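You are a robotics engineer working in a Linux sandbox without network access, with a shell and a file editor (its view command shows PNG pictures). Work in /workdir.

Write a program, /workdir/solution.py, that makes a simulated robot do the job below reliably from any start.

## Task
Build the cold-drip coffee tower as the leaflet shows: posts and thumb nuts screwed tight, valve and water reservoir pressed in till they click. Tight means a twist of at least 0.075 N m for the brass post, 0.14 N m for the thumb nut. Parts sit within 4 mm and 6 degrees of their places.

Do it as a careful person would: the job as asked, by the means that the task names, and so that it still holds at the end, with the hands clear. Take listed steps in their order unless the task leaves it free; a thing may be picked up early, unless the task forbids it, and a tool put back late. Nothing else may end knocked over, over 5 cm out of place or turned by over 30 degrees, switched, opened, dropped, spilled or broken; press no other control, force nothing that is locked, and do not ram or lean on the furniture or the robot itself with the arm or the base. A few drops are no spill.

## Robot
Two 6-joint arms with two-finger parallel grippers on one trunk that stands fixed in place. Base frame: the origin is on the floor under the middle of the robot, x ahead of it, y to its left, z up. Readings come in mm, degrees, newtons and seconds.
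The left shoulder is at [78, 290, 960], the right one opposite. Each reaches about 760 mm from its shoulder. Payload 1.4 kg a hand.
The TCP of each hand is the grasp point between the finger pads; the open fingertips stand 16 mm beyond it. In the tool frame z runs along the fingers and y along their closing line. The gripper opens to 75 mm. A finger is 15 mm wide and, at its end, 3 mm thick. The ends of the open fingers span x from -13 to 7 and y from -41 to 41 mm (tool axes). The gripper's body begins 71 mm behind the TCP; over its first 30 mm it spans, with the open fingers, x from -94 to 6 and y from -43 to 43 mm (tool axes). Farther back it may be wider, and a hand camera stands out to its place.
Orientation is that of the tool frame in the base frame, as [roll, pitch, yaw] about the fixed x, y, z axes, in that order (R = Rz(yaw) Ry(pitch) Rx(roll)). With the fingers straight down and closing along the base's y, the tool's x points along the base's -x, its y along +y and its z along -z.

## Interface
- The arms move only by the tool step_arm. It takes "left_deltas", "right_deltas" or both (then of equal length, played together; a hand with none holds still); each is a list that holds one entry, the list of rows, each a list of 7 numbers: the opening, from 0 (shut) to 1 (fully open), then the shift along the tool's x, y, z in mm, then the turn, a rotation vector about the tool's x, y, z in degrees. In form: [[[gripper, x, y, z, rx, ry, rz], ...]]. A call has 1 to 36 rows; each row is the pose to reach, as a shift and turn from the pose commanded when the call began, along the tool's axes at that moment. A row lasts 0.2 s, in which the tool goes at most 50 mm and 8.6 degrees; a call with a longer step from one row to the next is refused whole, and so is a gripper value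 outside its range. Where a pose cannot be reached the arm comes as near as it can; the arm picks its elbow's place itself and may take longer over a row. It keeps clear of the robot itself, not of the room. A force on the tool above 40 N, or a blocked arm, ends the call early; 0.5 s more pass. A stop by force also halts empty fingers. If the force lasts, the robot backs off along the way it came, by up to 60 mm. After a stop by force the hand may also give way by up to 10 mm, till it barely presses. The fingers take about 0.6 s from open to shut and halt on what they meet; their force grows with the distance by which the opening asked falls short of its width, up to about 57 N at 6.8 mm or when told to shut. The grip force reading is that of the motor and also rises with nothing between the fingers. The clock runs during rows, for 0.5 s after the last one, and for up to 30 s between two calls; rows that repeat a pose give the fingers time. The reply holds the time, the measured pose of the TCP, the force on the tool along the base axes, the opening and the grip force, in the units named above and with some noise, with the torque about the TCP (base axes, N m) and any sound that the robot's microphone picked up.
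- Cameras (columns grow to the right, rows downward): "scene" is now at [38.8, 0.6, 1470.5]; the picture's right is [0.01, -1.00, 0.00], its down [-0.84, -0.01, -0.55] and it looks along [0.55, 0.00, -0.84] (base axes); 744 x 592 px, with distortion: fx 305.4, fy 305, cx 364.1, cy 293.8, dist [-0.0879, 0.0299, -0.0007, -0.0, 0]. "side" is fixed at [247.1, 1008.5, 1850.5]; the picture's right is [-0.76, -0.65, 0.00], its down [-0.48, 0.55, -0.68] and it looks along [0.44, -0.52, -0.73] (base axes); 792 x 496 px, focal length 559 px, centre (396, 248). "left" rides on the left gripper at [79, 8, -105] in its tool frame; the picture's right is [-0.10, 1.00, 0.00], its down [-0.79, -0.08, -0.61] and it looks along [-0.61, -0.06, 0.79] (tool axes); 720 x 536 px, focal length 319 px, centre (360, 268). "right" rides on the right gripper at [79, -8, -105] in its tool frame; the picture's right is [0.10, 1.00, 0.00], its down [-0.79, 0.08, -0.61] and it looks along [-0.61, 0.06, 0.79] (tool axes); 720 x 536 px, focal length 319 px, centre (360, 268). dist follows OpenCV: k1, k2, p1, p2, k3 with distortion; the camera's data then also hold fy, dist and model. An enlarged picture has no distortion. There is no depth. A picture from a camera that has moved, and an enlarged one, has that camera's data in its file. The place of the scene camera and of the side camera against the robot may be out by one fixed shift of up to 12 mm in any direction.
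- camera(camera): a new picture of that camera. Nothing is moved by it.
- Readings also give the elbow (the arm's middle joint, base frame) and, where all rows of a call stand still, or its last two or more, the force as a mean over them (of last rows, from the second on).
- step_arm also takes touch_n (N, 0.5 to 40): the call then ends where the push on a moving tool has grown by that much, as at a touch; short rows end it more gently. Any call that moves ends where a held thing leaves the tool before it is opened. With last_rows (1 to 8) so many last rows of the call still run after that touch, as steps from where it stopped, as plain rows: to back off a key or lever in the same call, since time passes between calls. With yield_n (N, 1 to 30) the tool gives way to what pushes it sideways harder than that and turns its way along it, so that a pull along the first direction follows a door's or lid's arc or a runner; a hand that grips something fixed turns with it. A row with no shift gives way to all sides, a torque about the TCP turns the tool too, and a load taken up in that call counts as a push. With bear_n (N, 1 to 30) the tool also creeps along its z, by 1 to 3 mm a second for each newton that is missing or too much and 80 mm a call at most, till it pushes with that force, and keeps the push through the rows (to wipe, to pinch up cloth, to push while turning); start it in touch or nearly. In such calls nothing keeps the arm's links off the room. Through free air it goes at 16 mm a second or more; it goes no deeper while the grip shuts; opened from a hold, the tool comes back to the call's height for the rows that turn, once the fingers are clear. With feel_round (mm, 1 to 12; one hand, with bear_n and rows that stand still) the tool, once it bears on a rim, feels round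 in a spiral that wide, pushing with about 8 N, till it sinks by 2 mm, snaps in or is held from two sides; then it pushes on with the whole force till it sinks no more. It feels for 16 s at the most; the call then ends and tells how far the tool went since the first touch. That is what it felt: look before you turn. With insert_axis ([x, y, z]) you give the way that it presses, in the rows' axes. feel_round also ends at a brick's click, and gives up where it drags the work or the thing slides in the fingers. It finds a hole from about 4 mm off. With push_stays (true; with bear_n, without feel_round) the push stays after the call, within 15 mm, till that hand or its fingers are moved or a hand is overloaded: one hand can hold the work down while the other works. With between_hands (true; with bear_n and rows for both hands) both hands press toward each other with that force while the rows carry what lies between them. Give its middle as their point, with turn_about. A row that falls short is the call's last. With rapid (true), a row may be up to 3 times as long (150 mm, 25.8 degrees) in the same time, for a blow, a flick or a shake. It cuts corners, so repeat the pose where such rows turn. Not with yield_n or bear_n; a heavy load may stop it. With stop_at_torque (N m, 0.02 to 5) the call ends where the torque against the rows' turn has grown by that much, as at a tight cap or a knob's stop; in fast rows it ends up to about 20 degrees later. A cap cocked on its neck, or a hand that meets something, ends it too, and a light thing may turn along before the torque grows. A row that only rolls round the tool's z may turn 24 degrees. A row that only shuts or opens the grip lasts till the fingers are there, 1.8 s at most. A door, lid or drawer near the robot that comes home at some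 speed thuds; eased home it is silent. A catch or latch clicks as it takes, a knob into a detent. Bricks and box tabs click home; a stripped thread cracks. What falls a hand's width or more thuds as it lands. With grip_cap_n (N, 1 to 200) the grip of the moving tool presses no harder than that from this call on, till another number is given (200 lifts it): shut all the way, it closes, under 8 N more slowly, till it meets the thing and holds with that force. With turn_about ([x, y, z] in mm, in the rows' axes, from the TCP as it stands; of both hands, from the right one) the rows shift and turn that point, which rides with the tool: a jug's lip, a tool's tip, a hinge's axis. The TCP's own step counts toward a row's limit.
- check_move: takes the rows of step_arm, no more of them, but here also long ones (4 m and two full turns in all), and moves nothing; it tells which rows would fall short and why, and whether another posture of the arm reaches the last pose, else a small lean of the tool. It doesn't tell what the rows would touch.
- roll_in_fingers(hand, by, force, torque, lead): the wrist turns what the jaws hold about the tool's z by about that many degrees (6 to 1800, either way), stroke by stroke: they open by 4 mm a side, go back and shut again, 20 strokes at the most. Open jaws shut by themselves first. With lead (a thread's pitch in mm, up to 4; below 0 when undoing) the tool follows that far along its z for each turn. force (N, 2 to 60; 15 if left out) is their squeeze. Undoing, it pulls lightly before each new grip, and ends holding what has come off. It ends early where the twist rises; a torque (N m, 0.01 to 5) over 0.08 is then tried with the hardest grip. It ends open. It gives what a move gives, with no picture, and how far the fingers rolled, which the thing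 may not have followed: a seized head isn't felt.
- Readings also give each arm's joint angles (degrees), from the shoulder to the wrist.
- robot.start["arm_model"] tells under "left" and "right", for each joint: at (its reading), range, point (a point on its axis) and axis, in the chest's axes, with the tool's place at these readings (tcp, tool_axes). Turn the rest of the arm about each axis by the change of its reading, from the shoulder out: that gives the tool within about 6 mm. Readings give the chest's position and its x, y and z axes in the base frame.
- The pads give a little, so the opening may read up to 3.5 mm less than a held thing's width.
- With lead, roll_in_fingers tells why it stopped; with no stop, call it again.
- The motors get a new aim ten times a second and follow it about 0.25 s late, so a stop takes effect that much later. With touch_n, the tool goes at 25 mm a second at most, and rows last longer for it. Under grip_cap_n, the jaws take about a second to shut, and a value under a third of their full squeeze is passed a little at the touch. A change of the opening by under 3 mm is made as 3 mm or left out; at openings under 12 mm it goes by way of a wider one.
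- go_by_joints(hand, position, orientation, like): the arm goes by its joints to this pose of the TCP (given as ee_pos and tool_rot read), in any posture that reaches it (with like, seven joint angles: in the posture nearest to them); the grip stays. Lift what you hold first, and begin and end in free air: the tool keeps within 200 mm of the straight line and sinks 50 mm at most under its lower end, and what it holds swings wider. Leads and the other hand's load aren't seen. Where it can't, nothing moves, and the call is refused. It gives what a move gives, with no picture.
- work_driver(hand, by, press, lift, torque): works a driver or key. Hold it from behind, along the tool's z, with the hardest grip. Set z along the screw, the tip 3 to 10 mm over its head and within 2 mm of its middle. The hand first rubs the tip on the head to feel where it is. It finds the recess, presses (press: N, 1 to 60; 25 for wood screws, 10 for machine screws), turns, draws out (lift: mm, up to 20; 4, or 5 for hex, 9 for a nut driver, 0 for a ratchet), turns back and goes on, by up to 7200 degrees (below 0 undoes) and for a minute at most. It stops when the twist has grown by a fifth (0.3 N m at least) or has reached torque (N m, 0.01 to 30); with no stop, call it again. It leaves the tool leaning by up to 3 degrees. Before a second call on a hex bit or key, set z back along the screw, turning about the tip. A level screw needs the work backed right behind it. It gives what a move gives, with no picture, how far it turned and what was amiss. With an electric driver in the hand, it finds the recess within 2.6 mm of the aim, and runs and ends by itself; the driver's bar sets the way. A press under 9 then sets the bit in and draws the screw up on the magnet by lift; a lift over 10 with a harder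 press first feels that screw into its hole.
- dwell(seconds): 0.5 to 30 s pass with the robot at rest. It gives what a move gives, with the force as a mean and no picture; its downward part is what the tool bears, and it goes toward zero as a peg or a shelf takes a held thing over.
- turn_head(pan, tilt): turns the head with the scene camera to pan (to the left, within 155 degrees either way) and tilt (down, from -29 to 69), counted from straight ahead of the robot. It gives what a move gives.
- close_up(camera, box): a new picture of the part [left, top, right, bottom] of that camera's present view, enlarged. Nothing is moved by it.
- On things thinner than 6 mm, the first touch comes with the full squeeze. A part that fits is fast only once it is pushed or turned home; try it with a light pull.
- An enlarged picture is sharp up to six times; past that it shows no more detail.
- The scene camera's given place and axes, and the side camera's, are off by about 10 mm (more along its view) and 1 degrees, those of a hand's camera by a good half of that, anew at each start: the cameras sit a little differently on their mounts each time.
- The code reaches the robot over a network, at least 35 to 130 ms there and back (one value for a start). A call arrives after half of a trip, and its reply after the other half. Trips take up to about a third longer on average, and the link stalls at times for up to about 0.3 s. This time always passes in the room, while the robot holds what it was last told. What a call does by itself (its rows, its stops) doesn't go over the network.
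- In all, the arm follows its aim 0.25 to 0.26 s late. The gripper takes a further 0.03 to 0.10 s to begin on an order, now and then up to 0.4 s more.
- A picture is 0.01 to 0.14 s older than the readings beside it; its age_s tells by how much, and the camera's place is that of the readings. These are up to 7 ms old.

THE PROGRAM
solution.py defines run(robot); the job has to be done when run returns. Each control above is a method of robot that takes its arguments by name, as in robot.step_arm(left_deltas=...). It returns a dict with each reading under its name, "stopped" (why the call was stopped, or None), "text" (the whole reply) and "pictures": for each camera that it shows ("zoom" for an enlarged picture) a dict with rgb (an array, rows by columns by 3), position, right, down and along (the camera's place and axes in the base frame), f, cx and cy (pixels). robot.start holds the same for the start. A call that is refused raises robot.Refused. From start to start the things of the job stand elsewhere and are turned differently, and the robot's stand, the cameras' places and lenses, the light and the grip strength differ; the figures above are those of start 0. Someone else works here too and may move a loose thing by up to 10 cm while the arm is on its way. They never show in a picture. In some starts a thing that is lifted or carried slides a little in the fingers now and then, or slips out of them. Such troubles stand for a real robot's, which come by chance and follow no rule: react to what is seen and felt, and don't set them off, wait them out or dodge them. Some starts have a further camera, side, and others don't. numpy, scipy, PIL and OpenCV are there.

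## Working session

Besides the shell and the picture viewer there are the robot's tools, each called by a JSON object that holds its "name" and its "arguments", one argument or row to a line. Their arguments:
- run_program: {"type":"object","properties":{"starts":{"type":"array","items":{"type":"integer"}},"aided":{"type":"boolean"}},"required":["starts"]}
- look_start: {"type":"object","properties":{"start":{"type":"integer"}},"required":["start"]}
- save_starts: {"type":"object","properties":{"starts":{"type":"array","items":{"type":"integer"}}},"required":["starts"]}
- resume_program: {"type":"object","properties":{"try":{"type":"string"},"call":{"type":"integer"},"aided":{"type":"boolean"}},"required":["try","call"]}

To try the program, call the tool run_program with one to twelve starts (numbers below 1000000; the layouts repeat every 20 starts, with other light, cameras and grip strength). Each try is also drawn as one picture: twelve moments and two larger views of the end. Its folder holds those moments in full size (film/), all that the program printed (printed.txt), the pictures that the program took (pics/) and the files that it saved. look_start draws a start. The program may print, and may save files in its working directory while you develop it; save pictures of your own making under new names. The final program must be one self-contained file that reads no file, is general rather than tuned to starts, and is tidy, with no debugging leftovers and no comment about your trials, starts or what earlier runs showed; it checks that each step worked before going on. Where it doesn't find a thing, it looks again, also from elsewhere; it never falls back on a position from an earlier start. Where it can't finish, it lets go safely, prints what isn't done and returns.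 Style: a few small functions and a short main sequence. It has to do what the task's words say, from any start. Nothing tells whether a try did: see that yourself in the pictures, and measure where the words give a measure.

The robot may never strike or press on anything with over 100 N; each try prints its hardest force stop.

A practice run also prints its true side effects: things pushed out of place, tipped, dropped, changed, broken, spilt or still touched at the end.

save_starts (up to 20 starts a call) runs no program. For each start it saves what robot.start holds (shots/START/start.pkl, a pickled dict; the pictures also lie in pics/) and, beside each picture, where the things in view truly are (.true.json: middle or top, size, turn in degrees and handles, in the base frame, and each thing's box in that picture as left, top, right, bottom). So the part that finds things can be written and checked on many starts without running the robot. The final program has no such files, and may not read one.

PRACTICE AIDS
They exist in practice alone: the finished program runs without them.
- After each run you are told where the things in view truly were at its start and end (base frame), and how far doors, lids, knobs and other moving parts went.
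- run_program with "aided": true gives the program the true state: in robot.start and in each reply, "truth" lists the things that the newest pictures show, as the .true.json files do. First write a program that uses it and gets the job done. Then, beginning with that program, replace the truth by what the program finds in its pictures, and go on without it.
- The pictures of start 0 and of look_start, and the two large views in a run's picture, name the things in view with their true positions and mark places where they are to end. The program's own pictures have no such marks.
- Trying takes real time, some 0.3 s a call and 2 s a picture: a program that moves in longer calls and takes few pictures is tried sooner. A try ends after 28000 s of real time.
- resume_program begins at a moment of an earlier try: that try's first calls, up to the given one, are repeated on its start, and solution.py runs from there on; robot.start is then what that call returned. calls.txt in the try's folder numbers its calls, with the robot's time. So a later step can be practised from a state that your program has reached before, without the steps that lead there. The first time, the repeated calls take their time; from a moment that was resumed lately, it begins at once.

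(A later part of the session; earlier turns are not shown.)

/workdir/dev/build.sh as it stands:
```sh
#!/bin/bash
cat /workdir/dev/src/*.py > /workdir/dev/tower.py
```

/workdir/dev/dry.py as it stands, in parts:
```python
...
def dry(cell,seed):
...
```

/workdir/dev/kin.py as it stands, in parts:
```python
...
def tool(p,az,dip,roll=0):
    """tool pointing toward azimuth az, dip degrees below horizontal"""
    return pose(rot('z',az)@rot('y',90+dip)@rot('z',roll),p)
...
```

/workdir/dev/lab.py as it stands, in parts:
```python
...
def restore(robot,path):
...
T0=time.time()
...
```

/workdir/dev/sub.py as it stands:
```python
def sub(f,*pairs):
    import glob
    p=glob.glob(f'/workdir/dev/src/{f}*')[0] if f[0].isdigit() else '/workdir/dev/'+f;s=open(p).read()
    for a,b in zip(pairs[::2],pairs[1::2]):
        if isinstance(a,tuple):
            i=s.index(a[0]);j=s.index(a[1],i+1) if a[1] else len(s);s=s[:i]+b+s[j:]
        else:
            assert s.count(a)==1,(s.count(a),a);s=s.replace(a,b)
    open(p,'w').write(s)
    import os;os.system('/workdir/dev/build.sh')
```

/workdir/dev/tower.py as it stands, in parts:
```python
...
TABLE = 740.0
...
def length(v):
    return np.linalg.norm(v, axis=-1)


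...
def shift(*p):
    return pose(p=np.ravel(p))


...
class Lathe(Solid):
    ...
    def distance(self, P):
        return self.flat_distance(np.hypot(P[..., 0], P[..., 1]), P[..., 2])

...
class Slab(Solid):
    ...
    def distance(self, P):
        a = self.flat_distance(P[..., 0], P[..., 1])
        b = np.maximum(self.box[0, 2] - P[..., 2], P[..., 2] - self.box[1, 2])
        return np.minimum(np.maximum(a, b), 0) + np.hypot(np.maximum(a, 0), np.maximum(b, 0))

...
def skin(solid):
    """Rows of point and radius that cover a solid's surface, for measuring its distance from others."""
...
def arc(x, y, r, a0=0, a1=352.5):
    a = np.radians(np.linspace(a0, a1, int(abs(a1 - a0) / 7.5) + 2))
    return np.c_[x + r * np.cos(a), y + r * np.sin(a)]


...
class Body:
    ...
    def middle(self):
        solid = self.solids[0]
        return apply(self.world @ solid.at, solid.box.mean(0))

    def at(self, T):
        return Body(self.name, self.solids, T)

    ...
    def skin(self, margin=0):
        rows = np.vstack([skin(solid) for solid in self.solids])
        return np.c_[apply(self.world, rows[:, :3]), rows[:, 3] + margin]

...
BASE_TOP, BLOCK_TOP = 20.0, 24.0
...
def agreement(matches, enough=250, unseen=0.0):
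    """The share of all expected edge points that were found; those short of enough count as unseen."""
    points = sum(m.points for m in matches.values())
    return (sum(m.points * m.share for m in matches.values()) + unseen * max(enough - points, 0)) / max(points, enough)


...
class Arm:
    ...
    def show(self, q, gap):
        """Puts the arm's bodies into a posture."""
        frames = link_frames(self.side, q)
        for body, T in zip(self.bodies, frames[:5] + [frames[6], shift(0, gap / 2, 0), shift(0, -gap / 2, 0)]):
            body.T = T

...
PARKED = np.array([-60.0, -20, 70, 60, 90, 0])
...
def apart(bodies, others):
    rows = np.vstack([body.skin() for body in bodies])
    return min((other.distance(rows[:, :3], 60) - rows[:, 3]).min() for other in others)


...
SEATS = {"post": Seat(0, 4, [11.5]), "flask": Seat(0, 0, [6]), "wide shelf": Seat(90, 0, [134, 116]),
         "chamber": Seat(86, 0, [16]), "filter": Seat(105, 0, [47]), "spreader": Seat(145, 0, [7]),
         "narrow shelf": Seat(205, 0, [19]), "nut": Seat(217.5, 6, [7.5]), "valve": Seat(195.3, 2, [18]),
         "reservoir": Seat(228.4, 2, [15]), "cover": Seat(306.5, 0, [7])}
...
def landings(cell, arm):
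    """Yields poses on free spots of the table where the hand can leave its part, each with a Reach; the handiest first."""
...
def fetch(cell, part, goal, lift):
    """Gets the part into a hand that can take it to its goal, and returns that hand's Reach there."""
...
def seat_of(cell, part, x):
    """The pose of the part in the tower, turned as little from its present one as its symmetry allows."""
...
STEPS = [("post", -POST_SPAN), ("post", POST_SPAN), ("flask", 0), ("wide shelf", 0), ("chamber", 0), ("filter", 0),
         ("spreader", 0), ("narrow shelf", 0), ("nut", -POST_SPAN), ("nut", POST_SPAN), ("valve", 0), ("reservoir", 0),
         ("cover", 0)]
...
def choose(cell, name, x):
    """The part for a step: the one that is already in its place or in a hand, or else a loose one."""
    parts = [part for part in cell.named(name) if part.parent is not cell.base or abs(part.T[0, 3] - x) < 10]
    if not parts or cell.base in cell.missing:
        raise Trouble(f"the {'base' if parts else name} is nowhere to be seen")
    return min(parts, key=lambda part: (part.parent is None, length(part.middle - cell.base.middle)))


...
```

```bash
cd /workdir/dev; cat src/40_arm.py; grep -n "def note" -A8 lab.py
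```

```text
# ---------------------------------------------------------------- an arm

LINK_WEIGHTS = np.array([0, 12.8, 8.8, 4.4, 3.9, 6.9])
LINK_CENTRES = [(0, 0, 0), (0, 0, 132), (122, 0, 30), (74, 0, 0), (35, 0, 0), (90, 0, -5)]
STIFFNESS = np.array([1.4, 1.4, 1.4, 0.17, 0.17, 0.17])  # N m for each degree that a motor trails its command
FLEX = np.array([0.04, 0.048, 0.031, 0.23, 0.25, 0.23])  # degrees that a link bends beyond its motor, per N m
PLAY, DRAG = 0.12, np.array([0.5, 0.5, 0.5, 0.02, 0.02, 0.02])  # a link's play, and the torque that makes it trail
FRICTION, LOAD_FRICTION = np.array([0.25, 0.25, 0.2, 0.3, 0.3, 0.3]), np.array([0, 0.05, 0.05, 0.2, 0.2, 0])
ERROR_SPREAD = np.array([[10, 10, 1.5, 0.2, 0.2, 1],  # the arm's place against the scene camera's map
                         [0.4, 0.4, 0.4, 4, 3, 3],  # offsets of the joints
                         [0, 0.006, 0.006, 0.03, 0.04, 0],  # more flex
                         [12, 6, 4, 0.3, 0.7, 0.4]])  # skew
SKEW_LIMIT = 11.3


def moments(side, q, points, forces):
    """Torque (N m) of each force, at its point, about each joint."""
    frames = link_frames(side, q)
    levers = np.asarray(points)[:, None] - np.array(frames)[:6, :3, 3]
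    return (np.cross(levers, np.asarray(forces)[:, None]) * joint_axes(side, frames)).sum(2) / 1000


def own_weight(side, q):
    centres = [apply(F, centre) for F, centre in zip(link_frames(side, q), LINK_CENTRES)]
    return np.tril(moments(side, q, centres, np.outer(LINK_WEIGHTS, -UP))).sum(0)


def row_counts(side, path, pace):
    """How many rows each leg of a path takes at up to pace mm, and a fifth as many degrees, a row."""
    poses = np.array([forward(side, q) for q in path])
    turns = length(turn_vector(poses[:-1, :3, :3].transpose(0, 2, 1) @ poses[1:, :3, :3]))
    return np.max([length(np.diff(poses[:, :3, 3], axis=0)), 5 * turns, 5 * np.abs(np.diff(path, axis=0)).max(1)], 0) / pace


def eased(side, path, pace):
    """One posture for each row along a path, with a soft start and stop."""
    run = np.r_[0, np.cumsum(row_counts(side, path, pace) + 1e-6)]
    count = int(run[-1]) + 3
    speed = np.r_[np.minimum(1, (np.minimum(np.arange(count), np.arange(count)[::-1]) + 0.5) / 2), 0]
    return list(np.array([np.interp(np.cumsum(speed) / speed.sum() * run[-1], run, joint) for joint in np.transpose(path)]).T)


class Arm:
    """An arm's shape, its true posture, and commands that make up for its soft and sticky joints."""

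    def __init__(self, robot, name, side):
        self.robot, self.name, self.side = robot, name, side
        self.frame = Body("frame", T=np.eye(4))
        self.links = [Body("link", solids, parent=self.frame) for solids in LINKS]
        self.hand = Body("hand", PALM, parent=self.frame)
        self.fingers = [Body("finger", solids, parent=self.hand) for solids in FINGERS]
        self.errors, self.samples = np.zeros((4, 6)), []
        self.way, self.sag, self.drag = np.zeros(6), np.array([0, -0.2, -0.35, 0, 0, 0]), np.zeros(6)
        self.opening, self.held, self.push, self.heard, self.partner = 75.0, None, 0.0, "", None
        self.command = self.read_joints(robot.start)
        self.camera = Body(name, T=inv(forward(side, self.command)) @ given_pose(robot.start["pictures"][name]), parent=self.hand)
        self.absorb(robot.start)

    @property
    def bodies(self):
        return self.links + [self.hand] + self.fingers

    @property
    def root(self):
        return pose(turn(self.errors[0, 3:]), self.errors[0, :3] + TABLE * UP) @ shift(-TABLE * UP)

    def read_joints(self, reply):
        """The joint angles, with their rounding refined by the tool's position."""
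        q = np.delete(reply[self.name + "_joint angles"], 2)
        J = np.radians(jacobian(self.side, q)[:3])
        return q + J.T @ np.linalg.solve(J @ J.T + 20 * np.eye(3), reply[self.name + "_ee_pos"] - forward(self.side, q)[:3, 3])

    def load_torques(self, q, push):
        """The torques from the held part's weight, and from pushing down with it or with the fingertips."""
        point = FINGERTIP if self.held is None else apply(inv(self.hand.world), self.held.middle)
        weight = 0 if self.held is None else WEIGHTS.get(self.held.name, 0.3)
        return moments(self.side, q, [apply(forward(self.side, q), point)], [(push - weight) * UP])[0]

    def skew(self, reading):
        """The part of the joints' error that acts like a shift and turn of the whole arm."""
        twist = np.r_[self.errors[3, :3], np.radians(self.errors[3, 3:])]
        change = np.degrees(np.linalg.solve(jacobian(self.side, reading, arm_root(self.side)), twist))
        return change * SKEW_LIMIT / max(length(change), SKEW_LIMIT)

    def give(self, torques, way):
        """The part of the joints' error that comes from offset, bending and play."""
        torques = torques - DRAG * way
        return self.errors[1] + (FLEX + self.errors[2]) * torques + PLAY * np.tanh(torques / 0.05)

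    def true_posture(self, reading, torques, way):
        return reading + self.skew(reading) + self.give(torques, way)

    def reading_for(self, q, give, rounds=6):
        reading = q - give
        for _ in range(rounds):
            reading = q - give - self.skew(reading)
        return reading

    def lead(self, torques):
        """Degrees by which each joint's command has to be ahead of it, in the way that it moves."""
        return self.sag + self.way * (FRICTION + LOAD_FRICTION * np.abs(torques) + self.drag)

    def absorb(self, reply):
        self.reading, self.gap = self.read_joints(reply), reply[self.name + "_finger_gap"]
        self.twist = reply[self.name + "_ft_torque"][2]
        weight = own_weight(self.side, self.reading + self.errors[1])
        self.yielded = self.reading - self.command + self.lead(weight)
        self.torques = weight + STIFFNESS * (self.yielded - np.clip(self.yielded, -0.3, 0.3))
        self.posture = self.true_posture(self.reading, self.torques, self.way)
        self.show(self.posture, self.gap)

    def show(self, q, gap):
        """Puts the arm's bodies into a posture."""
        frames = link_frames(self.side, q)
        for body, T in zip(self.bodies, frames[:5] + [frames[6], shift(0, gap / 2, 0), shift(0, -gap / 2, 0)]):
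            body.T = T

    def posture_for(self, T, margin=1.0):
        q = inverse(self.side, inv(self.frame.T) @ T)
        return q if self.margin(q) >= margin else None

    def margin(self, q):
        """The joint margin of a posture and, near the limits, of its reading too."""
        margin = joint_margin(q)
        return min(margin, joint_margin(self.reading_for(q, self.errors[1], 1))) if -2 < margin < 14 else margin

    def learn(self):
        """Refits the arm's errors to all poses in which the hand was seen, the present one included."""
        def misfit(scaled):
            self.errors = scaled.reshape(4, 6) * ERROR_SPREAD
            root = self.root
            E = np.array([inv(seen) @ root @ forward(self.side, self.true_posture(*state)) for *state, seen in self.samples])
            off = forward(self.side, self.true_posture(q, own_weight(self.side, q), np.zeros(6))) - truest
            return np.r_[E[:, :3, 3].ravel() / 0.7, turn_vector(E).ravel() / 0.15, off[:3, 3] / 1.5, scaled]

        truest = tool_pose((420, 300 * self.side, 810), 0, 85)  # where the readings are nearest to the truth
        q = inverse(self.side, truest)
        self.samples.append((self.reading, self.torques, self.way.copy(), self.hand.world))
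        start = (self.errors / np.maximum(ERROR_SPREAD, 1e-9)).ravel()
        misfit(least_squares(misfit, start, loss="soft_l1", f_scale=1.5, xtol=1e-3, ftol=1e-3).x)
        self.frame.T, self.posture = self.root, self.true_posture(self.reading, self.torques, self.way)
        self.show(self.posture, self.gap)

    def send(self, postures, push=0.0, openings=None):
        """One row for each posture. A joint's command leads by its friction, in the way it moves, and by its load."""
        rows, origin, turning_point = [], inv(forward(self.side, self.command)), self.posture
        pushes = push if np.ndim(push) else np.linspace(self.push, push, len(postures) + 1)[1:]
        for q, self.push, self.opening in zip(postures, pushes, openings or itertools.repeat(self.opening)):
            self.way = np.where(np.abs(q - turning_point) * JOINT_LEVERS > 0.8, np.sign(q - turning_point), self.way)
            turning_point = np.where((q - turning_point) * self.way > 0, q, turning_point)
            load = self.load_torques(q, self.push)
            torques = own_weight(self.side, q) + load
            self.command = self.reading_for(q, self.give(torques, self.way)) + self.lead(torques) - load / STIFFNESS
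            rows.append(self.row(origin @ forward(self.side, self.command)))
        return self.step(rows)

    def row(self, move=np.eye(4)):
        return np.r_[self.opening / 75, move[:3, 3], turn_vector(move)].tolist()

    def step(self, rows, **options):
        reply = self.robot.step_arm(**{self.name + "_deltas": [rows]}, rapid=True, **options)
        self.absorb(reply)
        self.heard += str(reply.get("heard") or "")
        if reply["stopped"]:
            self.partner.absorb(reply)
            self.relax()
            self.partner.relax()
            raise Trouble(f"the {self.name} arm was stopped: {reply['stopped']}")
        if self.held and self.gap < 4:
            raise Trouble(f"the {self.held.name} has slipped out of the fingers")
        return reply

    def relax(self):
        """Commands the pose that the arm reads, so that it pushes nothing and the command is known again."""
        self.command, self.way, self.push = self.reading, np.zeros(6), 0.0
        T = forward(self.side, self.command)
        angles = Rotation.from_matrix(T[:3, :3]).as_euler("xyz", degrees=True)
        with contextlib.suppress(self.robot.Refused):
            self.absorb(self.robot.go_by_joints(hand=self.name, position=T[:3, 3].tolist(), orientation=angles.tolist(),
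                                                like=np.insert(self.command, 2, 0).tolist()))

    def follow(self, path, pace, free=False):
        """Moves through the postures at up to pace mm, and a fifth as many degrees, a row.

        A move in free air teaches the arm how far its joints trail.
        """
        path, pace, half = np.array([self.posture, *path]), np.broadcast_to(pace, len(path)), len(path) // 2
        counts = row_counts(self.side, path, pace)
        if half and (counts.sum() > 32 or counts @ pace > 5 * 170):
            self.follow(path[1:half + 1], pace[:half])
            return self.follow(path[half + 1:], pace[half:], free)
        self.send(eased(self.side, path, pace))
        if np.abs(self.yielded).max() > 12:
            self.relax()
            raise Trouble(f"the {self.name} arm is off its course")
        miss = np.clip(path[-1] - self.posture, -0.6, 0.6)
        telling = free & (((self.posture - path[0]) * self.way > 0.1) | (miss * self.way > 0))
        self.sag = np.clip(self.sag + 0.25 * miss * telling, -1.2, 1.2)
        self.drag = np.clip(self.drag + 0.25 * miss * telling * self.way, -0.5, 0.8)

    def glide(self, T, pace, free=False):
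        """Moves the tool straight to a pose."""
        start = self.hand.world
        count = int(max(length(T[:3, 3] - start[:3, 3]) / 8, length(turn_vector(inv(start) @ T)) / 4)) + 1
        path = [self.posture_for(blend(start, T, (k + 1) / count), -1) for k in range(count)]
        if any(q is None for q in path):
            raise Trouble(f"the {self.name} arm cannot reach that far")
        self.follow(path, pace, free)

    def home_in(self, T, pace):
        """Glides to a pose in free air, and corrects what that missed."""
        for _ in range(3):
            self.glide(T, pace, free=True)
            if length((T - self.hand.world)[:3, 3]) < 1.6:
                return

    def grip(self, force):
        self.opening = 0.0
        self.step([self.row()], grip_cap_n=force)

    def still_holds(self):
        with contextlib.suppress(Trouble):
            self.opening = 0.0
            self.step([self.row()] * 8, grip_cap_n=30)
        return self.gap >= 4

    def spread(self, opening):
        self.opening = min(opening, 75.0)
        self.step([self.row()], grip_cap_n=200)


101:def note(*a):
102-    with open('moves.txt','a') as f: print(N[0],'##',*a,file=f)
103-_off=tower.off_seat
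104-def off_seat(cell,part,x):
105-    r=_off(cell,part,x);note(part.name,'aside %.1f height %.1f turned %.1f'%r);return r
106-tower.off_seat=off_seat
107-_stroke=tower.stroke
108-def stroke(sw,p,*a):
109-    t=_stroke(sw,p,*a);note('twist %.2f'%t,np.ptp(sw.headings),sw.grip.width,*(truth_of(CELL[0],p) if WATCH else ()));return t
```

```bash
cd /workdir/runs/044_start164; cat printed.txt | cut -c1-600; awk '$1>=180 && $1<=216' moves.txt | cut -c1-230
```

```text
pos@55:1 pos@160:5 Stopping, as the post could not be mounted. Not done: post, flask, wide shelf, chamber, filter, spreader, narrow shelf, nut, nut, valve, reservoir, cover.
180 372.5 l 9 p [ 457.1  434.5 1209.3] lag [-0.35  0.76 -0.97 -0.64 -1.02 -0.83] ++---- bias [ 0.17  0.24 -0.19 -0.04  0.23 -0.03 -0.12  0.01  0.4   0.1  -0.02  0.05] gap 75.0 0.1 F [-0.2, 0.3, -0.8] [0.02, -0.04, 0.0]
181 375.6 l 12 p [464.1 -87.  914. ] lag [-0.1   0.94 -0.52 -0.17 -0.76 -0.36] ++---- bias [ 0.17  0.24 -0.19 -0.04  0.23 -0.03 -0.12  0.01  0.4   0.1  -0.02  0.05] gap 75.0 0.0 F [-0.3, 0.5, 0.0] [0.04, 0.0, 0.02]
184 LOOK 0.79 ['right', 'scene', 'left'] left [ 1.37 -1.62  0.52] 0.20 right [ 0.76  0.49 -0.91] 0.38 | base 1120,0.73 [ 0.01 -0.21 -0.02] [ 0.02 -0.02  0.05] | post 182,0.91 [ 0.32 -0.12 -0.76] [-0.34  0.03  0.6 ]
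185 377.9 r 3 p [ 556.8 -242.6  865.2] lag [ 0.11  0.5   0.31 -0.86  0.07 -0.38] +++-+- bias [-0.06  0.02 -0.17  0.04 -0.09 -0.02  0.02  0.02  0.19 -0.14 -0.05 -0.05] gap 29.2 0.0 F [-1.7, 1.1, 1.1] [0.0, 0.03, 0.0]
186 379.2 r 3 p [ 556.9 -242.4  864.9] lag [ 0.09  0.43  0.31 -0.76  0.07 -0.38] +++-+- bias [-0.06  0.02 -0.17  0.04 -0.09 -0.02  0.02  0.02  0.19 -0.14 -0.05 -0.05] gap 29.2 0.0 F [-0.52, 0.0, 0.6] [0.02, 0.04, 0.02]
186 ## TROUBLE dropped ['set_in', 'pass_gate', 'hold_over', 'glide', 'follow', 'send']
187 382.2 l 11 p [ 542.2  348.2 1136.9] lag [-0.37 -0.98 -0.26  0.48  0.17  0.27] ---+++ bias [ 0.07  0.22 -0.04  0.09  0.08 -0.03 -0.22 -0.01  0.25 -0.03  0.13  0.04] gap 75.0 0.0 F [0.1, -0.4, -0.8] [0.0, -0.03, -0.08]
188 384.6 l 9 p [ 215.3  546.2 1286.7] lag [-0.4   0.36 -2.08  1.5  -0.17  0.3 ] ---+++ bias [ 0.07  0.22 -0.04  0.09  0.08 -0.03 -0.22 -0.01  0.25 -0.03  0.13  0.04] gap 75.0 0.1 F [0.2, -0.7, -1.3] [0.04, -0.02, 0.01]
189 388.1 r 8 p [ 559.6 -242.1  868.2] lag [ 0.04  0.41  0.32  0.24 -0.04 -0.18] +++-+- bias [-0.06  0.02 -0.17  0.04 -0.09 -0.02  0.02  0.02  0.19 -0.14 -0.05 -0.05] gap 8.8 30.4 F [0.24, 0.02, 0.65] [0.02, -0.02, -0.05]
198 LOOK 0.84 ['scene'] | base 588,0.75 [-0.    0.26  0.  ] [ 0.    0.01 -0.01]
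198 ## PLAN post 4.7s None
200 LOOK 0.77 ['right', 'scene'] right [-0.38  0.49  0.13] 0.08 | base 740,0.70 [-0.16  0.01  0.01] [ 0.    0.01 -0.04] | post 91,0.72 [ 0.97 -0.08 -1.98] [ 0.03  1.05 -0.04]
200 ## PLAN post 2.3s [('right', 30, 15.8, 84, 20)]
201 431.5 r 26 p [ 265.9 -288.2  816.3] lag [-0.27  0.43  0.54  1.3  -0.28  0.22] -+++-+ bias [-0.06  0.02 -0.17  0.04 -0.09 -0.02  0.02  0.02  0.19 -0.14 -0.05 -0.05] gap 8.8 29.9 F [0.2, 0.2, -0.9] [0.0, -0.03, 0.02]
203 LOOK 0.85 ['right', 'scene'] right [-0.8  -0.92 -2.15] 0.14 | base 89,0.83 [ 0.19 -0.27  0.  ] [-0.   -0.    0.04] | post 155,0.69 [ 0.36  0.14 -0.15] [-0.08  0.19  0.15]
204 434.8 r 10 p [ 264.2 -288.   775.3] lag [ 0.2   0.12  0.53  0.53 -0.35 -0.08] +++--+ bias [-0.05  0.   -0.11  0.09 -0.07 -0.02  0.01  0.    0.25 -0.09 -0.07 -0.05] gap 8.8 30.1 F [-0.4, 0.1, 0.2] [-0.03, -0.01, 0.02]
205 435.8 r 1 p [ 264.2 -288.   775.2] lag [ 0.2   0.19  0.44  0.65 -0.36 -0.08] +++--+ bias [-0.05  0.   -0.11  0.09 -0.07 -0.02  0.01  0.    0.25 -0.09 -0.07 -0.05] gap 17.8 0.0 F [0.52, -0.11, 0.13] [-0.02, -0.02, 0.01]
206 438.2 r 9 p [ 283.2 -287.5  821.6] lag [ 0.02 -0.93 -0.23  0.47 -0.3   0.14] +--+-+ bias [-0.05  0.   -0.11  0.09 -0.07 -0.02  0.01  0.    0.25 -0.09 -0.07 -0.05] gap 17.8 0.0 F [0.0, -0.8, -0.5] [0.03, -0.03, 0.03]
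206 ## TROUBLE the post had to be laid better first ['run', 'do_step', 'do_step', 'mount', 'set_in', 'fetch']
207 441.6 r 12 p [ 204.1 -550.2 1289. ] lag [-1.48 -0.04 -0.82 -0.35 -1.5  -0.53] ------ bias [-0.05  0.   -0.11  0.09 -0.07 -0.02  0.01  0.    0.25 -0.09 -0.07 -0.05] gap 17.8 0.0 F [0.0, 0.9, -2.0] [-0.01, 0.01, -0.06]
214 LOOK 0.79 ['scene'] | base 607,0.78 [-0.1   0.22  0.  ] [-0.01  0.02 -0.04] | block 365,0.90 [-0.09 -0.01  0.  ] [-0.01  0.   -0.04] | wide shelf 340,0.95 [-0.01 -0.01 -0.  ] [-0.  0.  0.] | narrow shelf 295,0.91 [-0.02 -0.   
214 ## FIND post 1 0.00 52s False true [([588.0, -92.0, 872.0], 0), ([-133.0, -448.0, 8.0], 90)]
215 475.2 l 11 p [ 358.7  139.  1036.8] lag [ 0.23  1.21 -1.32  1.15 -0.04  0.27] ++++-+ bias [-0.06  0.34 -0.19  0.24 -0.07 -0.03 -0.1  -0.14  0.4   0.12 -0.02  0.03] gap 75.0 0.1 F [-0.4, -0.6, -0.7] [0.01, -0.01, 0.01]
```

```bash
cd /workdir/runs/044_start164; python3 - <<'EOF'
import cv2,numpy as np
fs=['v0184s1.jpg','v0198s0.jpg','v0200s1.jpg','v0203s1.jpg','v0203r0.jpg','v0214s0.jpg']
ims=[cv2.resize(cv2.imread(f),(560,420)) for f in fs]
cv2.imwrite('/tmp/a.jpg',np.vstack([np.hstack(ims[:3]),np.hstack(ims[3:])]))
EOF
```

```text
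(no output)
```

View /tmp/a.jpg

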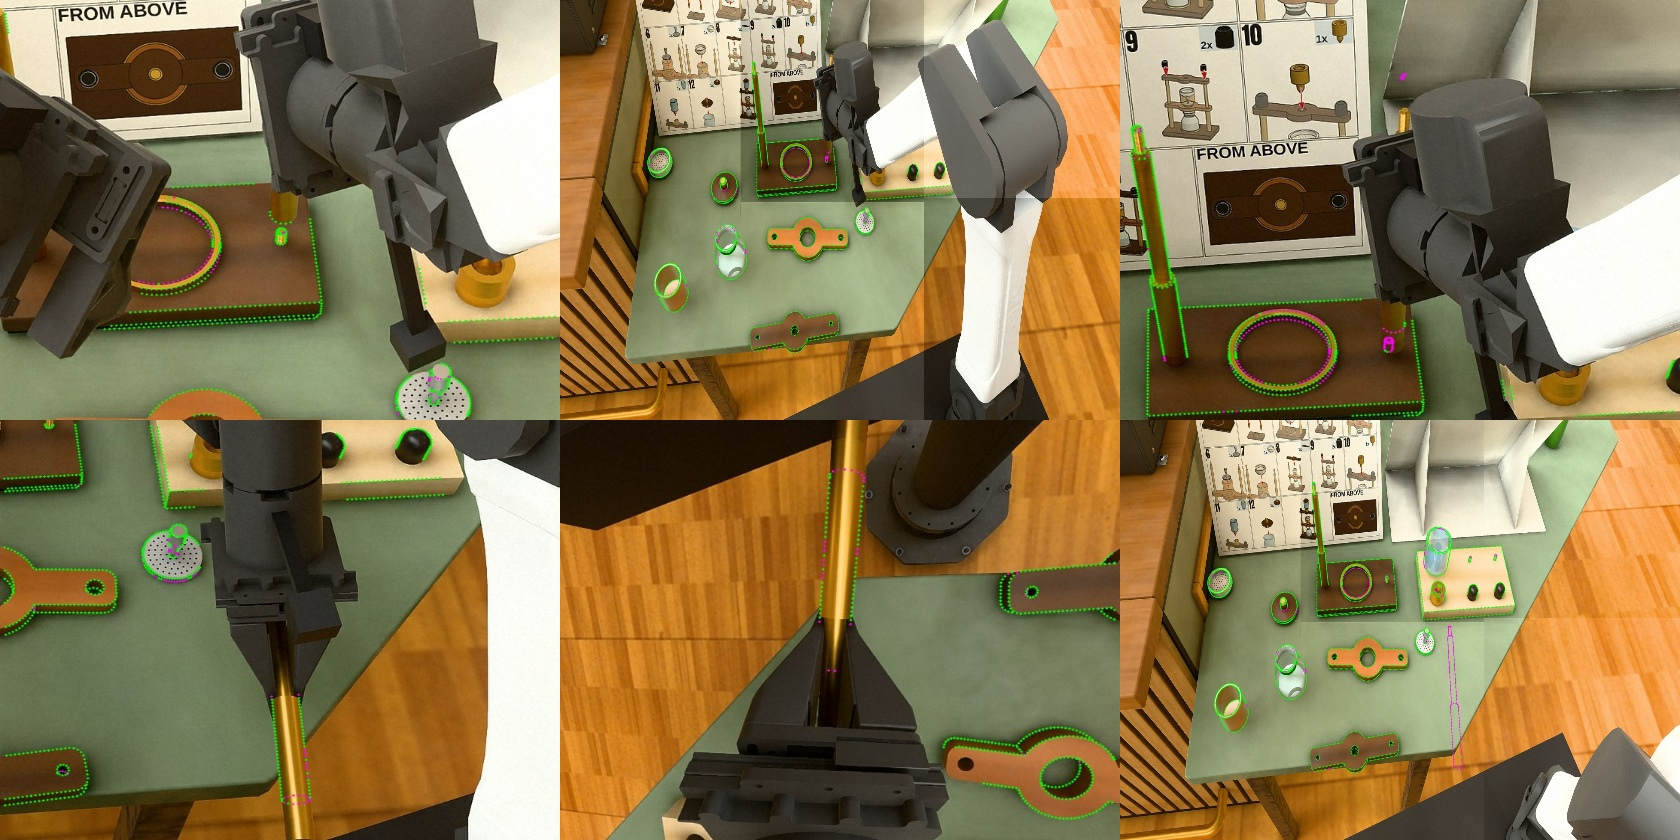

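```bash
cd /workdir/dev; export OMP_NUM_THREADS=1 OPENBLAS_NUM_THREADS=1; grep -n "def apart" -A8 tower.py; grep -n "def held_grip" -A8 tower.py; grep -n "def arc" -A6 tower.py; grep -n "TABLE_EDGES\|FURNITURE =" -A2 src/25_parts.py; grep -n "def skin" -A14 src/20_solids.py | tail -32; cat dry.py | head -60
```

```text
1152:def apart(bodies, others):
1153-    rows = np.vstack([body.skin() for body in bodies])
1154-    return min((other.distance(rows[:, :3], 60) - rows[:, 3]).min() for other in others)
1155-
1156-
1157-@functools.cache
1158-def grips(name):
1159-    """The grips that a part allows, the best first."""
1160-    if name in PINCHES:
1186:def held_grip(arm):
1187-    return Grip(inv(arm.held.T), arm.gap + 0.6, 0)
1188-
1189-
1190-@contextlib.contextmanager
1191-def supposing(thing, **values):
1192-    """Gives attributes other values for a while."""
1193-    before = {key: getattr(thing, key) for key in values}
1194-    vars(thing).update(values)
330:def arc(x, y, r, a0=0, a1=352.5):
331-    a = np.radians(np.linspace(a0, a1, int(abs(a1 - a0) / 7.5) + 2))
332-    return np.c_[x + r * np.cos(a), y + r * np.sin(a)]
333-
334-
335-def rectangle(x0, x1, y0, y1):
336-    return [(x0, y0), (x1, y0), (x1, y1), (x0, y1)]
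46:TABLE_EDGES = [Wire([(300, 0, 0), (0, 0, 0), (0, -548.5, 0), (300, -849, 0)]), Wire([(0, 0, -26), (0, -548.5, -26), (300, -849, -26)])]
47-SHEET, BRACE = pose(rot("y", -60.5), (-93, 0, 0)), [(-94, 0), (84, 0), (24, 213)]
48:FURNITURE = {
49-    "table": [Hull([(x, y, z) for x, y in ((0, 0), (0, -549), (594, -1145), (1160, -1145), (1160, 0)) for z in (0, -25)])],
50-    "counter": [Hull(cuboid(27, 1200, 0, 600, 148, 180)), Hull(cuboid(60, 1200, 12, 600, -300, 150)),
131:def skin(solid):
132-    """Rows of point and radius that cover a solid's surface, for measuring its distance from others."""
133-    if isinstance(solid, Balls):
134-        return solid.rows
135-    step = np.clip(np.ptp(solid.box, axis=0).prod() ** (1 / 3) / 3, 7, 20)
136-    axes = [np.linspace(low, high, int((high - low) / step) + 2) for low, high in solid.box.T]
137-    P = np.stack(np.meshgrid(*axes), -1).reshape(-1, 3)
138-    P = P[np.abs(solid.distance(P) - 0.25 * step) < 0.5 * step]
139-    for _ in range(4):
140-        normal = unit(np.stack([solid.distance(P + d) - solid.distance(P - d) for d in np.eye(3) / 2], -1))
141-        P = P - normal * solid.distance(P)[:, None]
142-    return np.c_[apply(solid.at, P), np.zeros(len(P))]
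143-
144-
145-def cuboid(x0, x1, y0, y1, z0, z1):
--
182:    def skin(self, margin=0):
183-        rows = np.vstack([skin(solid) for solid in self.solids])
184-        return np.c_[apply(self.world, rows[:, :3]), rows[:, 3] + margin]
185-
186-    def distance(self, points, limit=130):
187-        """Distance of each point from the body, as far as the limit."""
188-        found, world = np.full(len(points), float(limit)), self.world
189-        for solid in self.solids:
190-            P = apply(inv(world @ solid.at), points)
191-            near = ((P > solid.box[0] - limit) & (P < solid.box[1] + limit)).all(1)
192-            if near.any():
193-                found[near] = np.minimum(found[near], solid.distance(P[near]))
194-        return found
195-
196-    def edges(self, eye, step):
"""ideal offline run of the whole sequence on a surveyed cell"""
from lab import *
import lab
lab.note=lambda *a:None;W0=np.zeros(6)
def dry(cell,seed):
    rng=np.random.default_rng(seed);W=dict(calls=0,rows=0,worst=(99,))
    for a in cell.arms:
        if not a.samples and seed<1000: a.errors=rng.normal(size=(4,6))*ERROR_SPREAD*[[.2],[1],[1],[1]]+np.outer([1,0,0,0],W0);a.frame.T=a.root
    def send(a,Q,push=0.):
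        W['calls']+=1;W['rows']+=len(Q);a.posture=np.array(Q[-1]);a.push=push;a.show(a.posture,a.gap if a.opening==0 and a.gap<a.shut else a.opening)
        if a.opening>0 or not getattr(a,'on',0): a.gap=a.opening;a.on=0
        a.show(a.posture,a.gap);return dict(text='click')
    def grip(a,f):
        a.opening=0.;a.on=1
        for g in np.arange(a.gap,-1,-.5):
            a.show(a.posture,g)
            if apart(cell.parts,a.fingers[:1])+apart(cell.parts,a.fingers[1:])<0 or apart(a.fingers,cell.parts)<-.5: break
        a.gap=max(g,0)
    def grasp(a,g,force=30): a.opening=0.;a.on=1;a.gap=g.width-.6;a.show(a.posture,a.gap)
    def spread(a,o): a.opening=a.gap=min(o,75.);a.on=0;a.show(a.posture,a.gap)
    Arm.shut=99;Arm.send=send;Arm.grip=lambda a,f:None;tower.grasp=grasp;Arm.spread=spread;Arm.learn=lambda a:None;Arm.still_holds=lambda a:True
    def sight(c,a,p,*x,**k):
        if p is a.held and getattr(p,'seen',None) is not p.T: p.T=p.seen=shift(rng.normal(0,[1.2,.1,1.2]))@pose(turn(rng.normal(0,[.5,2,.5])))@p.T
    tower.sight=sight;tower.review=lambda c:None;tower.press_home=lambda c,r,x:release(r)
    def stroke(sw,p,*a): p.tw=getattr(p,'tw',0)+np.ptp(sw.headings);W['sw']=np.ptp(sw.headings);sw.arm.gap=sw.grip.width;return .3*(p.tw>1440)
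    tower.stroke=stroke
    return W
if __name__=='__main__':
    s=int(sys.argv[1]);cell=restore(None,f'cells/{s%20+20}.pkl');only=sys.argv[2:]
    C=pickle.load(open('truecams.pkl','rb'))[s%20+20][0]
    if 0: cell.named('valve')[0].T=cell.head.T@inv(C)@pickle.load(open('true_valve.pkl','rb'))[34]
    if s%20==12: cell.named('reservoir')[0].T=cell.head.T@inv(C)@pose(rot('z',-14)@rot('y',53),(693,-144,771))@shift(0,0,-42.5)
    G=cell.head.T@inv(C);W0=np.r_[apply(G,TABLE*UP)-TABLE*UP,turn_vector(G)];tower.DICE=np.random.default_rng(s)
    W=dry(cell,s);out=[];P=[];t0=time.time()
    def plan(c,p,*a):
        r=lab._plan(c,p,*a);P.append(''.join(x.arm.name[0].upper() for x in r or []));return r
    tower.plan_grips=plan;tower.print=lambda *a:None
    for n,x in STEPS:
        part=choose(cell,n,x);P.clear();W['sw']=''
        try:
            if only and n not in only: raise Trouble('')
            for again in (1,1,1,0):
                try: tower.stand_back(cell);mount(cell,part,x);break
                except Trouble as e:
                    if not again: raise
                    if 'laid better' not in str(e): P.append(f'({str(e)[:20]})')
            tower.stand_back(cell);out.append(f"{n[:2]}{'+'.join(P)}{W['sw']}")
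        except Exception as e:
            if str(e): out.append(f"{n[:2]}{'+'.join(P)}[{str(e)[:28]} @{[f.name for f in traceback.extract_tb(e.__traceback__)][2:]}]".replace("'",''))
            for a in cell.arms: a.held=None;a.posture=PARKED;a.opening=a.gap=75.;a.push=0;a.show(PARKED,75)
        part.parent=cell.base;part.T=shift(x,0,BASE_TOP+SEATS[n].height)@shift(tower.DICE.normal(0,.8,3)*(n not in TIGHT))
    print(s,'%.0fs'%(time.time()-t0),*out)
```

```bash
cd /workdir/dev; export OMP_NUM_THREADS=1 OPENBLAS_NUM_THREADS=1; cat > /tmp/e.py <<'EOF'
import sys; sys.path.insert(0,'/workdir/dev')
from sub import sub
sub('60','''def is_possible(cell, part):''','''def is_over_table(cell, places):
    return cell.furniture[1].distance(np.insert(places.reshape(-1, 2), 2, TABLE - 5, 1)).max() < 5


def is_possible(cell, part):''','''    return (cell.furniture[1].distance(np.array([[*part.middle[:2], TABLE - 5]]))[0] < 5 and below.max() > -3
            and depths.max() < 4 and np.mean(depths > 2) < 0.1 and not twins)
''','''    return (is_over_table(cell, part.middle[:2]) and below.max() > -3 and depths.max() < 4 and np.mean(depths > 2) < 0.1
            and not twins)
''')
sub('70','''    part, others = arm.held, [other for other in cell.parts if other is not arm.held] + cell.furniture[2:]
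    upright, lying''','''    def is_safe(place):
        laid = part.at(place)
        footing = 0.6 * laid.skin()[::5, None, :2] + 0.4 * laid.middle[:2] + arc(0, 0, 40)[::6]
        return is_over_table(cell, footing) and apart([laid], others) > 15

    part, others = arm.held, [other for other in cell.parts if other is not arm.held] + cell.furniture[2:]
    upright, lying''','''itertools.islice((place for place in places if apart([part.at(place)], others) > 15), 10)''','''itertools.islice(filter(is_safe, places), 10)''',
'''    before, trials = part.middle, []
''','''    before, fingers, trials = part.middle, next(arm.fingers for arm in cell.arms if arm.held is part), []
''','''        trials.append((agreement({part: match}, 60) - length(part.middle - before) / 700, part.T))
''','''        squeezed = max(-apart(fingers, [part]) - 2, 0)
        trials.append((agreement({part: match}, 60) - length(part.middle - before) / 700 - min(squeezed, 1.5) / 15, part.T))
''')
EOF
python3 /tmp/e.py; cat > t73.py <<'EOF'
from dry import *
for s in map(int,sys.argv[1:]):
    cell=restore(None,f'cells/{s%20+20}.pkl');tower.DICE=np.random.default_rng(s);W=dry(cell,s);out=[]
    for n,x in (STEPS[0],STEPS[3]):
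        part=choose(cell,n,x);T0=part.T
        try:
            r=fetch(cell,part,shift(0,0,SEATS[n].rest)@seat_of(cell,part,x),SEATS[n].gates[0]+20);t=time.time()
            L=list(itertools.islice(landings(cell,r.arm),3));out.append(f"{n} {time.time()-t:.0f}s {[(part.at(p).middle[:2].round().tolist(),round((q.tool@part.T)[2,3]-p[2,3])) for p,q in L]}")
        except Trouble as e: out.append(f'{n} {e}')
        for a in cell.arms: a.held=None;a.posture=PARKED;a.opening=a.gap=75.;a.push=0;a.show(PARKED,75)
        part.parent=None;part.T=T0
    print(s,*out,flush=True)
EOF
(timeout 280 python3 t73.py 0 2 4 6 8 10 12 14 16 18 > /tmp/o1 2>&1 & timeout 280 python3 t73.py 1 3 5 7 9 11 13 15 17 19 > /tmp/o2 2>&1; wait); cat /tmp/o1 /tmp/o2 | sort -n
```

```text
0 post 22s [([427.0, -38.0], 4), ([395.0, -92.0], 20), ([395.0, -92.0], 20)] wide shelf 32s []
1 post 13s [([381.0, -103.0], 4), ([372.0, -183.0], 4), ([381.0, -103.0], 4)] wide shelf 26s []
2 post 12s [([346.0, -140.0], 4), ([377.0, -204.0], 4), ([348.0, -120.0], 4)] wide shelf 32s []
3 post 17s [([321.0, -117.0], 4), ([524.0, 273.0], 4), ([321.0, -117.0], 4)] wide shelf 0s [([415.0, -34.0], 4), ([415.0, -34.0], 4), ([415.0, -34.0], 4)]
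4 post 8s [([327.0, -209.0], 4), ([321.0, -310.0], 4), ([317.0, -247.0], 4)] wide shelf 9s [([346.0, -214.0], 45)]
5 post 20s [([404.0, 38.0], 4), ([399.0, -122.0], 4), ([413.0, 298.0], 20)] wide shelf 37s []
6 post 15s [([410.0, -200.0], 4), ([369.0, -108.0], 4), ([395.0, -176.0], 4)] wide shelf 36s []
7 post 10s [([413.0, 80.0], 4), ([445.0, 26.0], 4), ([445.0, 26.0], 4)] wide shelf 23s []
8 post 13s [([355.0, -111.0], 4), ([367.0, -153.0], 4), ([426.0, -164.0], 4)] wide shelf 35s []
9 post 13s [([435.0, -242.0], 4), ([432.0, -301.0], 4), ([434.0, -262.0], 4)] wide shelf 35s []
11 post 10s [([360.0, 505.0], 4), ([384.0, 490.0], 4), ([408.0, 475.0], 4)] wide shelf 20s []
```

```bash
cd /workdir/dev; export OMP_NUM_THREADS=1 OPENBLAS_NUM_THREADS=1; cat > t74.py <<'EOF'
from dry import *
for s in map(int,sys.argv[1:]):
    cell=restore(None,f'cells/{s%20+20}.pkl');tower.DICE=np.random.default_rng(s);W=dry(cell,s);out=[]
    for n,x in STEPS[:3]:
        part=choose(cell,n,x);part.parent=cell.base;part.T=shift(x,0,BASE_TOP+SEATS[n].height)
    n,x=STEPS[3]
    part=choose(cell,n,x);T0=part.T
    r=fetch(cell,part,shift(0,0,SEATS[n].rest)@seat_of(cell,part,x),SEATS[n].gates[0]+20)
    keep=tower.is_over_table
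    for f in (keep,lambda *a:True):
        tower.is_over_table=f;t=time.time()
        L=list(itertools.islice(landings(cell,r.arm),2));out.append(f"{n} {time.time()-t:.0f}s {[(part.at(p).middle[:2].round().tolist(),round((q.tool@part.T)[2,3]-p[2,3])) for p,q in L]}")
    tower.is_over_table=keep
    print(s,T0[:2,3].round(),*out,flush=True)
EOF
(timeout 150 python3 t74.py 0 2 6 8 > /tmp/o1 2>&1 & timeout 150 python3 t74.py 1 5 7 9 > /tmp/o2 2>&1; wait); cat /tmp/o1 /tmp/o2 | sort -n
```

```text
0 [501.  42.] wide shelf 29s [] wide shelf 28s []
1 [422.  19.] wide shelf 16s [] wide shelf 15s []
2 [458.  68.] wide shelf 7s [] wide shelf 6s []
5 [472.  91.] wide shelf 32s [] wide shelf 27s []
6 [531.  36.] wide shelf 30s [] wide shelf 30s []
7 [442. 248.] wide shelf 18s [] wide shelf 17s []
```

```bash
cd /workdir/dev; cat src/50_grips.py
```

```text
# ---------------------------------------------------------------- choosing grips

Grip = collections.namedtuple("Grip", "tool width cost")  # the tool's pose in the part's frame
# A grip put on a part: the fingers, open by spare mm more than its width, come from away.
Reach = collections.namedtuple("Reach", "cost arm grip tool away spare", defaults=(None, None, 0))

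# Where a round part may be pinched: height, diameter, and how far from the TCP toward the fingertips.
PINCHES = {
    "post": [(70, 15.8, 2), (45, 15.8, 2), (125, 11, 2), (170, 11, 2), (80, 15.8, 11), (40, 15.8, 13), (150, 11, 12)],
    "flask": [(26, 64, 2)],
    "chamber": [(45, 52, 2)],
    "filter": [(34, 11, 9), (38, 11, 8), (2, 43, 6)],
    "spreader": [(14.5, 54, 8), (7, 54, 9), (0, 43.2, 13)],
    "nut": [(14.5, 21.8, 7), (11, 21.8, 11.5)],
    "valve": [(38, 32, 6), (43, 32, 9), (27, 32, 9), (12, 13, 9), (25, 32, 13)],
    "reservoir": [(55, 58, 2), (75, 58, 6), (41, 58, 6), (6, 14, 9)],
    "cover": [(25, 16, 9), (13, 60, 9), (8, 60, 8)],
}
FACES = {"valve": (12, 35, 26), "nut": (1.5, 11.5, 23)}  # a pinch on its two faces, when it lies crosswise: radius, height, width
POKES = [(70, 0), (55, 0), (42, 0), (35, 0), (40, 35), (40, -35), (36, 90), (36, -90)]  # dip and roll of shut fingers that press
PICK_LIFT, RELEASE = 35, 8
DIPS = (-90, -60, -45, -30, -15, 0, 10, 20, 30, 38, 45, 52, 60, 75, 90)


def pinch(point, heading, dip, roll, depth):
    return tool_pose(point, heading, dip, roll) @ shift(0, 0, -depth)


def gripper(T, gap):
    hand = Body("hand", PALM, T)
    return [hand] + [Body("finger", solids, shift(0, side * gap / 2, 0), hand) for solids, side in zip(FINGERS, (1, -1))]


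def apart(bodies, others):
    rows = np.vstack([body.skin() for body in bodies])
    return min((other.distance(rows[:, :3], 60) - rows[:, 3]).min() for other in others)


@functools.cache
def grips(name):
    """The grips that a part allows, the best first."""
    if name in PINCHES:
        found = [Grip(pinch((0, 0, height), 0, dip, roll, depth), width, 6 * rank + abs(dip - 45) / 8 + roll / 60)
                 for rank, (height, width, depth) in enumerate(PINCHES[name]) for dip in DIPS for roll in (0, 180)]
    else:
        found = [Grip(pinch((x, y, 6), heading, 0, roll, 0), 12, abs(heading - 90) / 15 + abs(x) / 6)
                 for x, y in ((0, -32 if name == "wide shelf" else -23), (45, -10), (-45, -10))
                 for heading in (50, 70, 90, 110, 130) for roll in (90, -90)]
        found += [Grip(pinch((x, 0, 2.8 + 9.5 * np.cos(np.radians(dip - 45))), heading, dip, 0, 9), 30, x / 20 + abs(dip - 70) / 15)
                  for x in (58, 74) for heading in (0, 180) for dip in (45, 60, 75, 90)]
    if name in FACES:
        radius, height, width = FACES[name]
        found += [Grip(pinch((radius, 0, height), heading, 0, roll, 11) @ shift(x, 0, 0), width, 40 + abs(heading - 180) / 10)
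                  for heading in range(90, 271, 15) for roll in (90, -90) for x in (0, -4)]
    part = Body(name, SHAPES[name], np.eye(4))
    return sorted((g for g in found if apart(gripper(g.tool, g.width + 3), [part]) > 0.8), key=lambda g: g.cost)


@functools.cache
def symmetries(name):
    return [pose(rot("z", angle)) for angle in range(0, 360, 10 if name in PINCHES else 180)]


def open_gap(grip, spare=14):
    return min(grip.width + spare, 75)


def held_grip(arm):
    return Grip(inv(arm.held.T), arm.gap + 0.6, 0)


@contextlib.contextmanager
def supposing(thing, **values):
    """Gives attributes other values for a while."""
    before = {key: getattr(thing, key) for key in values}
    vars(thing).update(values)
    try:
        yield
    finally:
        vars(thing).update(before)


@contextlib.contextmanager
def posed(arm, q, gap):
    """Shows the arm in another posture for a while."""
    arm.show(q, gap)
    try:
        yield
    finally:
        arm.show(arm.posture, arm.gap)


def strain(postures):
    """A cost that grows as postures near the joint limits or bend the wrist aside."""
    if any(q is None for q in postures):
        return np.inf
    return 30 / min(joint_margin(q) for q in postures) + abs(postures[0][4] - 90) / 20 + abs(postures[0][5]) / 60


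def find_reach(cell, arm, grip, part, place, lift, spare, room=1.2):
    """The easiest free way to have this grip on the part at a place, and lift mm above it."""
    tools = [place @ S @ grip.tool for S in symmetries(part.name)]
    postures = [[arm.posture_for(shift(0, 0, z) @ T, 2.5) for z in (0, lift)] for T in tools]
    whim = max(cell.attempt - 1, 0)  # so that a way that keeps failing gives place to others
    costs = [strain(pair) for pair in postures] + whim * (DICE.random(len(tools)) + 4 * DICE.random())
    free = functools.partial(cell.clearance, arm, caution=6, ignore=arm.partner.bodies)
    with supposing(part, T=place, parent=None), supposing(arm, held=None):
        for k in np.argsort(costs)[:np.isfinite(costs).sum()]:
            if free(postures[k][:1], open_gap(grip, spare))[0] < room:
                continue
            with supposing(part, T=shift(0, 0, -1000)):
                if free(postures[k][1:], grip.width + 3)[0] < room:
                    continue
            for away in 50 * unit([UP - 2 * tools[k][:3, 2], -tools[k][:3, 2], UP]):
                way = [arm.posture_for(shift(away * share) @ tools[k], 2.5) for share in (0.15, 0.35, 0.65, 1)]
                if strain(way) < np.inf and (free(way, open_gap(grip, spare)) > room + np.array([0, 0, 0.8, 2.8])).all():
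                    return Reach(costs[k] + grip.cost / 2, arm, grip, tools[k], away, spare)


def find_meeting(cell, part, give, take):
    """Where one hand can pass the part to the other: the giver's posture, and the taker's Reach."""
    giver, taker, back = give.arm, take.arm, shift(0, 0, -50)
    holding = [body for z in (0, -20) for body in gripper(give.grip.tool @ shift(0, 0, z), open_gap(give.grip))]
    tools = [S @ take.grip.tool for S in symmetries(part.name)]
    gaps = [apart(gripper(T, open_gap(take.grip)) + gripper(T @ shift(0, 0, -20), take.grip.width), holding) for T in tools]
    roomy = [(T, gap) for T, gap in zip(tools, gaps) if gap > 5]
    choices = []
    for R, (T, gap) in zip(Rotation.random(2000, 0).as_matrix(), itertools.cycle(roomy)):
        place = pose(R, DICE.uniform((330, -80, 980), (480, 80, 1100))) @ shift(-part.solids[0].box.mean(0))
        if (place @ T)[0, 2] > -0.2 and (place @ give.grip.tool)[0, 2] > -0.2:
            pairs = [[arm.posture_for(place @ tool @ step, 8) for step in (np.eye(4), back)]
                     for arm, tool in ((giver, give.grip.tool), (taker, T))]
            choices.append((sum(map(strain, pairs)) + 150 / gap, place, place @ T, pairs))
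    for cost, place, tool, (giving, taking) in sorted(choices, key=first)[:40]:
        if cost < np.inf and cell.clearance(giver, giving, 75, taker.bodies + [part]).min() > 25:
            with posed(giver, giving[0], give.grip.width), supposing(part, T=place, parent=None), supposing(taker, held=None):
                others = [body for body in cell.parts + cell.furniture if body is not part]
                if (cell.clearance(taker, taking, open_gap(take.grip)).min() > 1.2 and apart([part], others) > 25
                        and cell.clearance(taker, taking, 75, giver.fingers + [giver.hand, part]).min() > 25):
                    return giving[0], Reach(cost, taker, take.grip, tool, -50 * tool[:3, 2])


def reaches(cell, part, *where):
    found = (find_reach(cell, arm, grip, part, *where) for grip in grips(part.name) for arm in cell.arms)
    return (reach for reach in found if reach)


def plan_grips(cell, part, goal, lift):
    """The grip that brings the part to its goal, or else two, with a hand-over between them; None if there are none."""
    starts = [Reach(0, arm, held_grip(arm)) for arm in cell.arms if arm.held is part]
    ends, direct, best = [], [], (np.inf, None)
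    room = 1.2 if any(reaches(cell, part, goal, lift, RELEASE)) else -0.5
    for end in reaches(cell, part, goal, lift, RELEASE, room):
        ends.append(end)
        start = not starts and find_reach(cell, end.arm, end.grip, part, part.world, PICK_LIFT, 14)
        direct += [start._replace(cost=start.cost + end.cost)] if start else []
        if direct and min(map(first, direct)) < end.grip.cost + 5:
            break
    if direct:
        return [min(direct, key=first)]
    starts = starts or list(reaches(cell, part, part.world, PICK_LIFT, 14))
    pairs = sorted(((a.cost + b.cost, [a, b]) for a, b in itertools.product(starts, ends) if a.arm is not b.arm), key=first)
    for count, (cost, pair) in enumerate(pairs):
        if cost + 12 > best[0] or count > (40 if best[1] else 150):
            break
        meeting = find_meeting(cell, part, *pair)
        best = min(best, (cost + meeting[1].cost, pair), key=first) if meeting else best
    return best[1]
```

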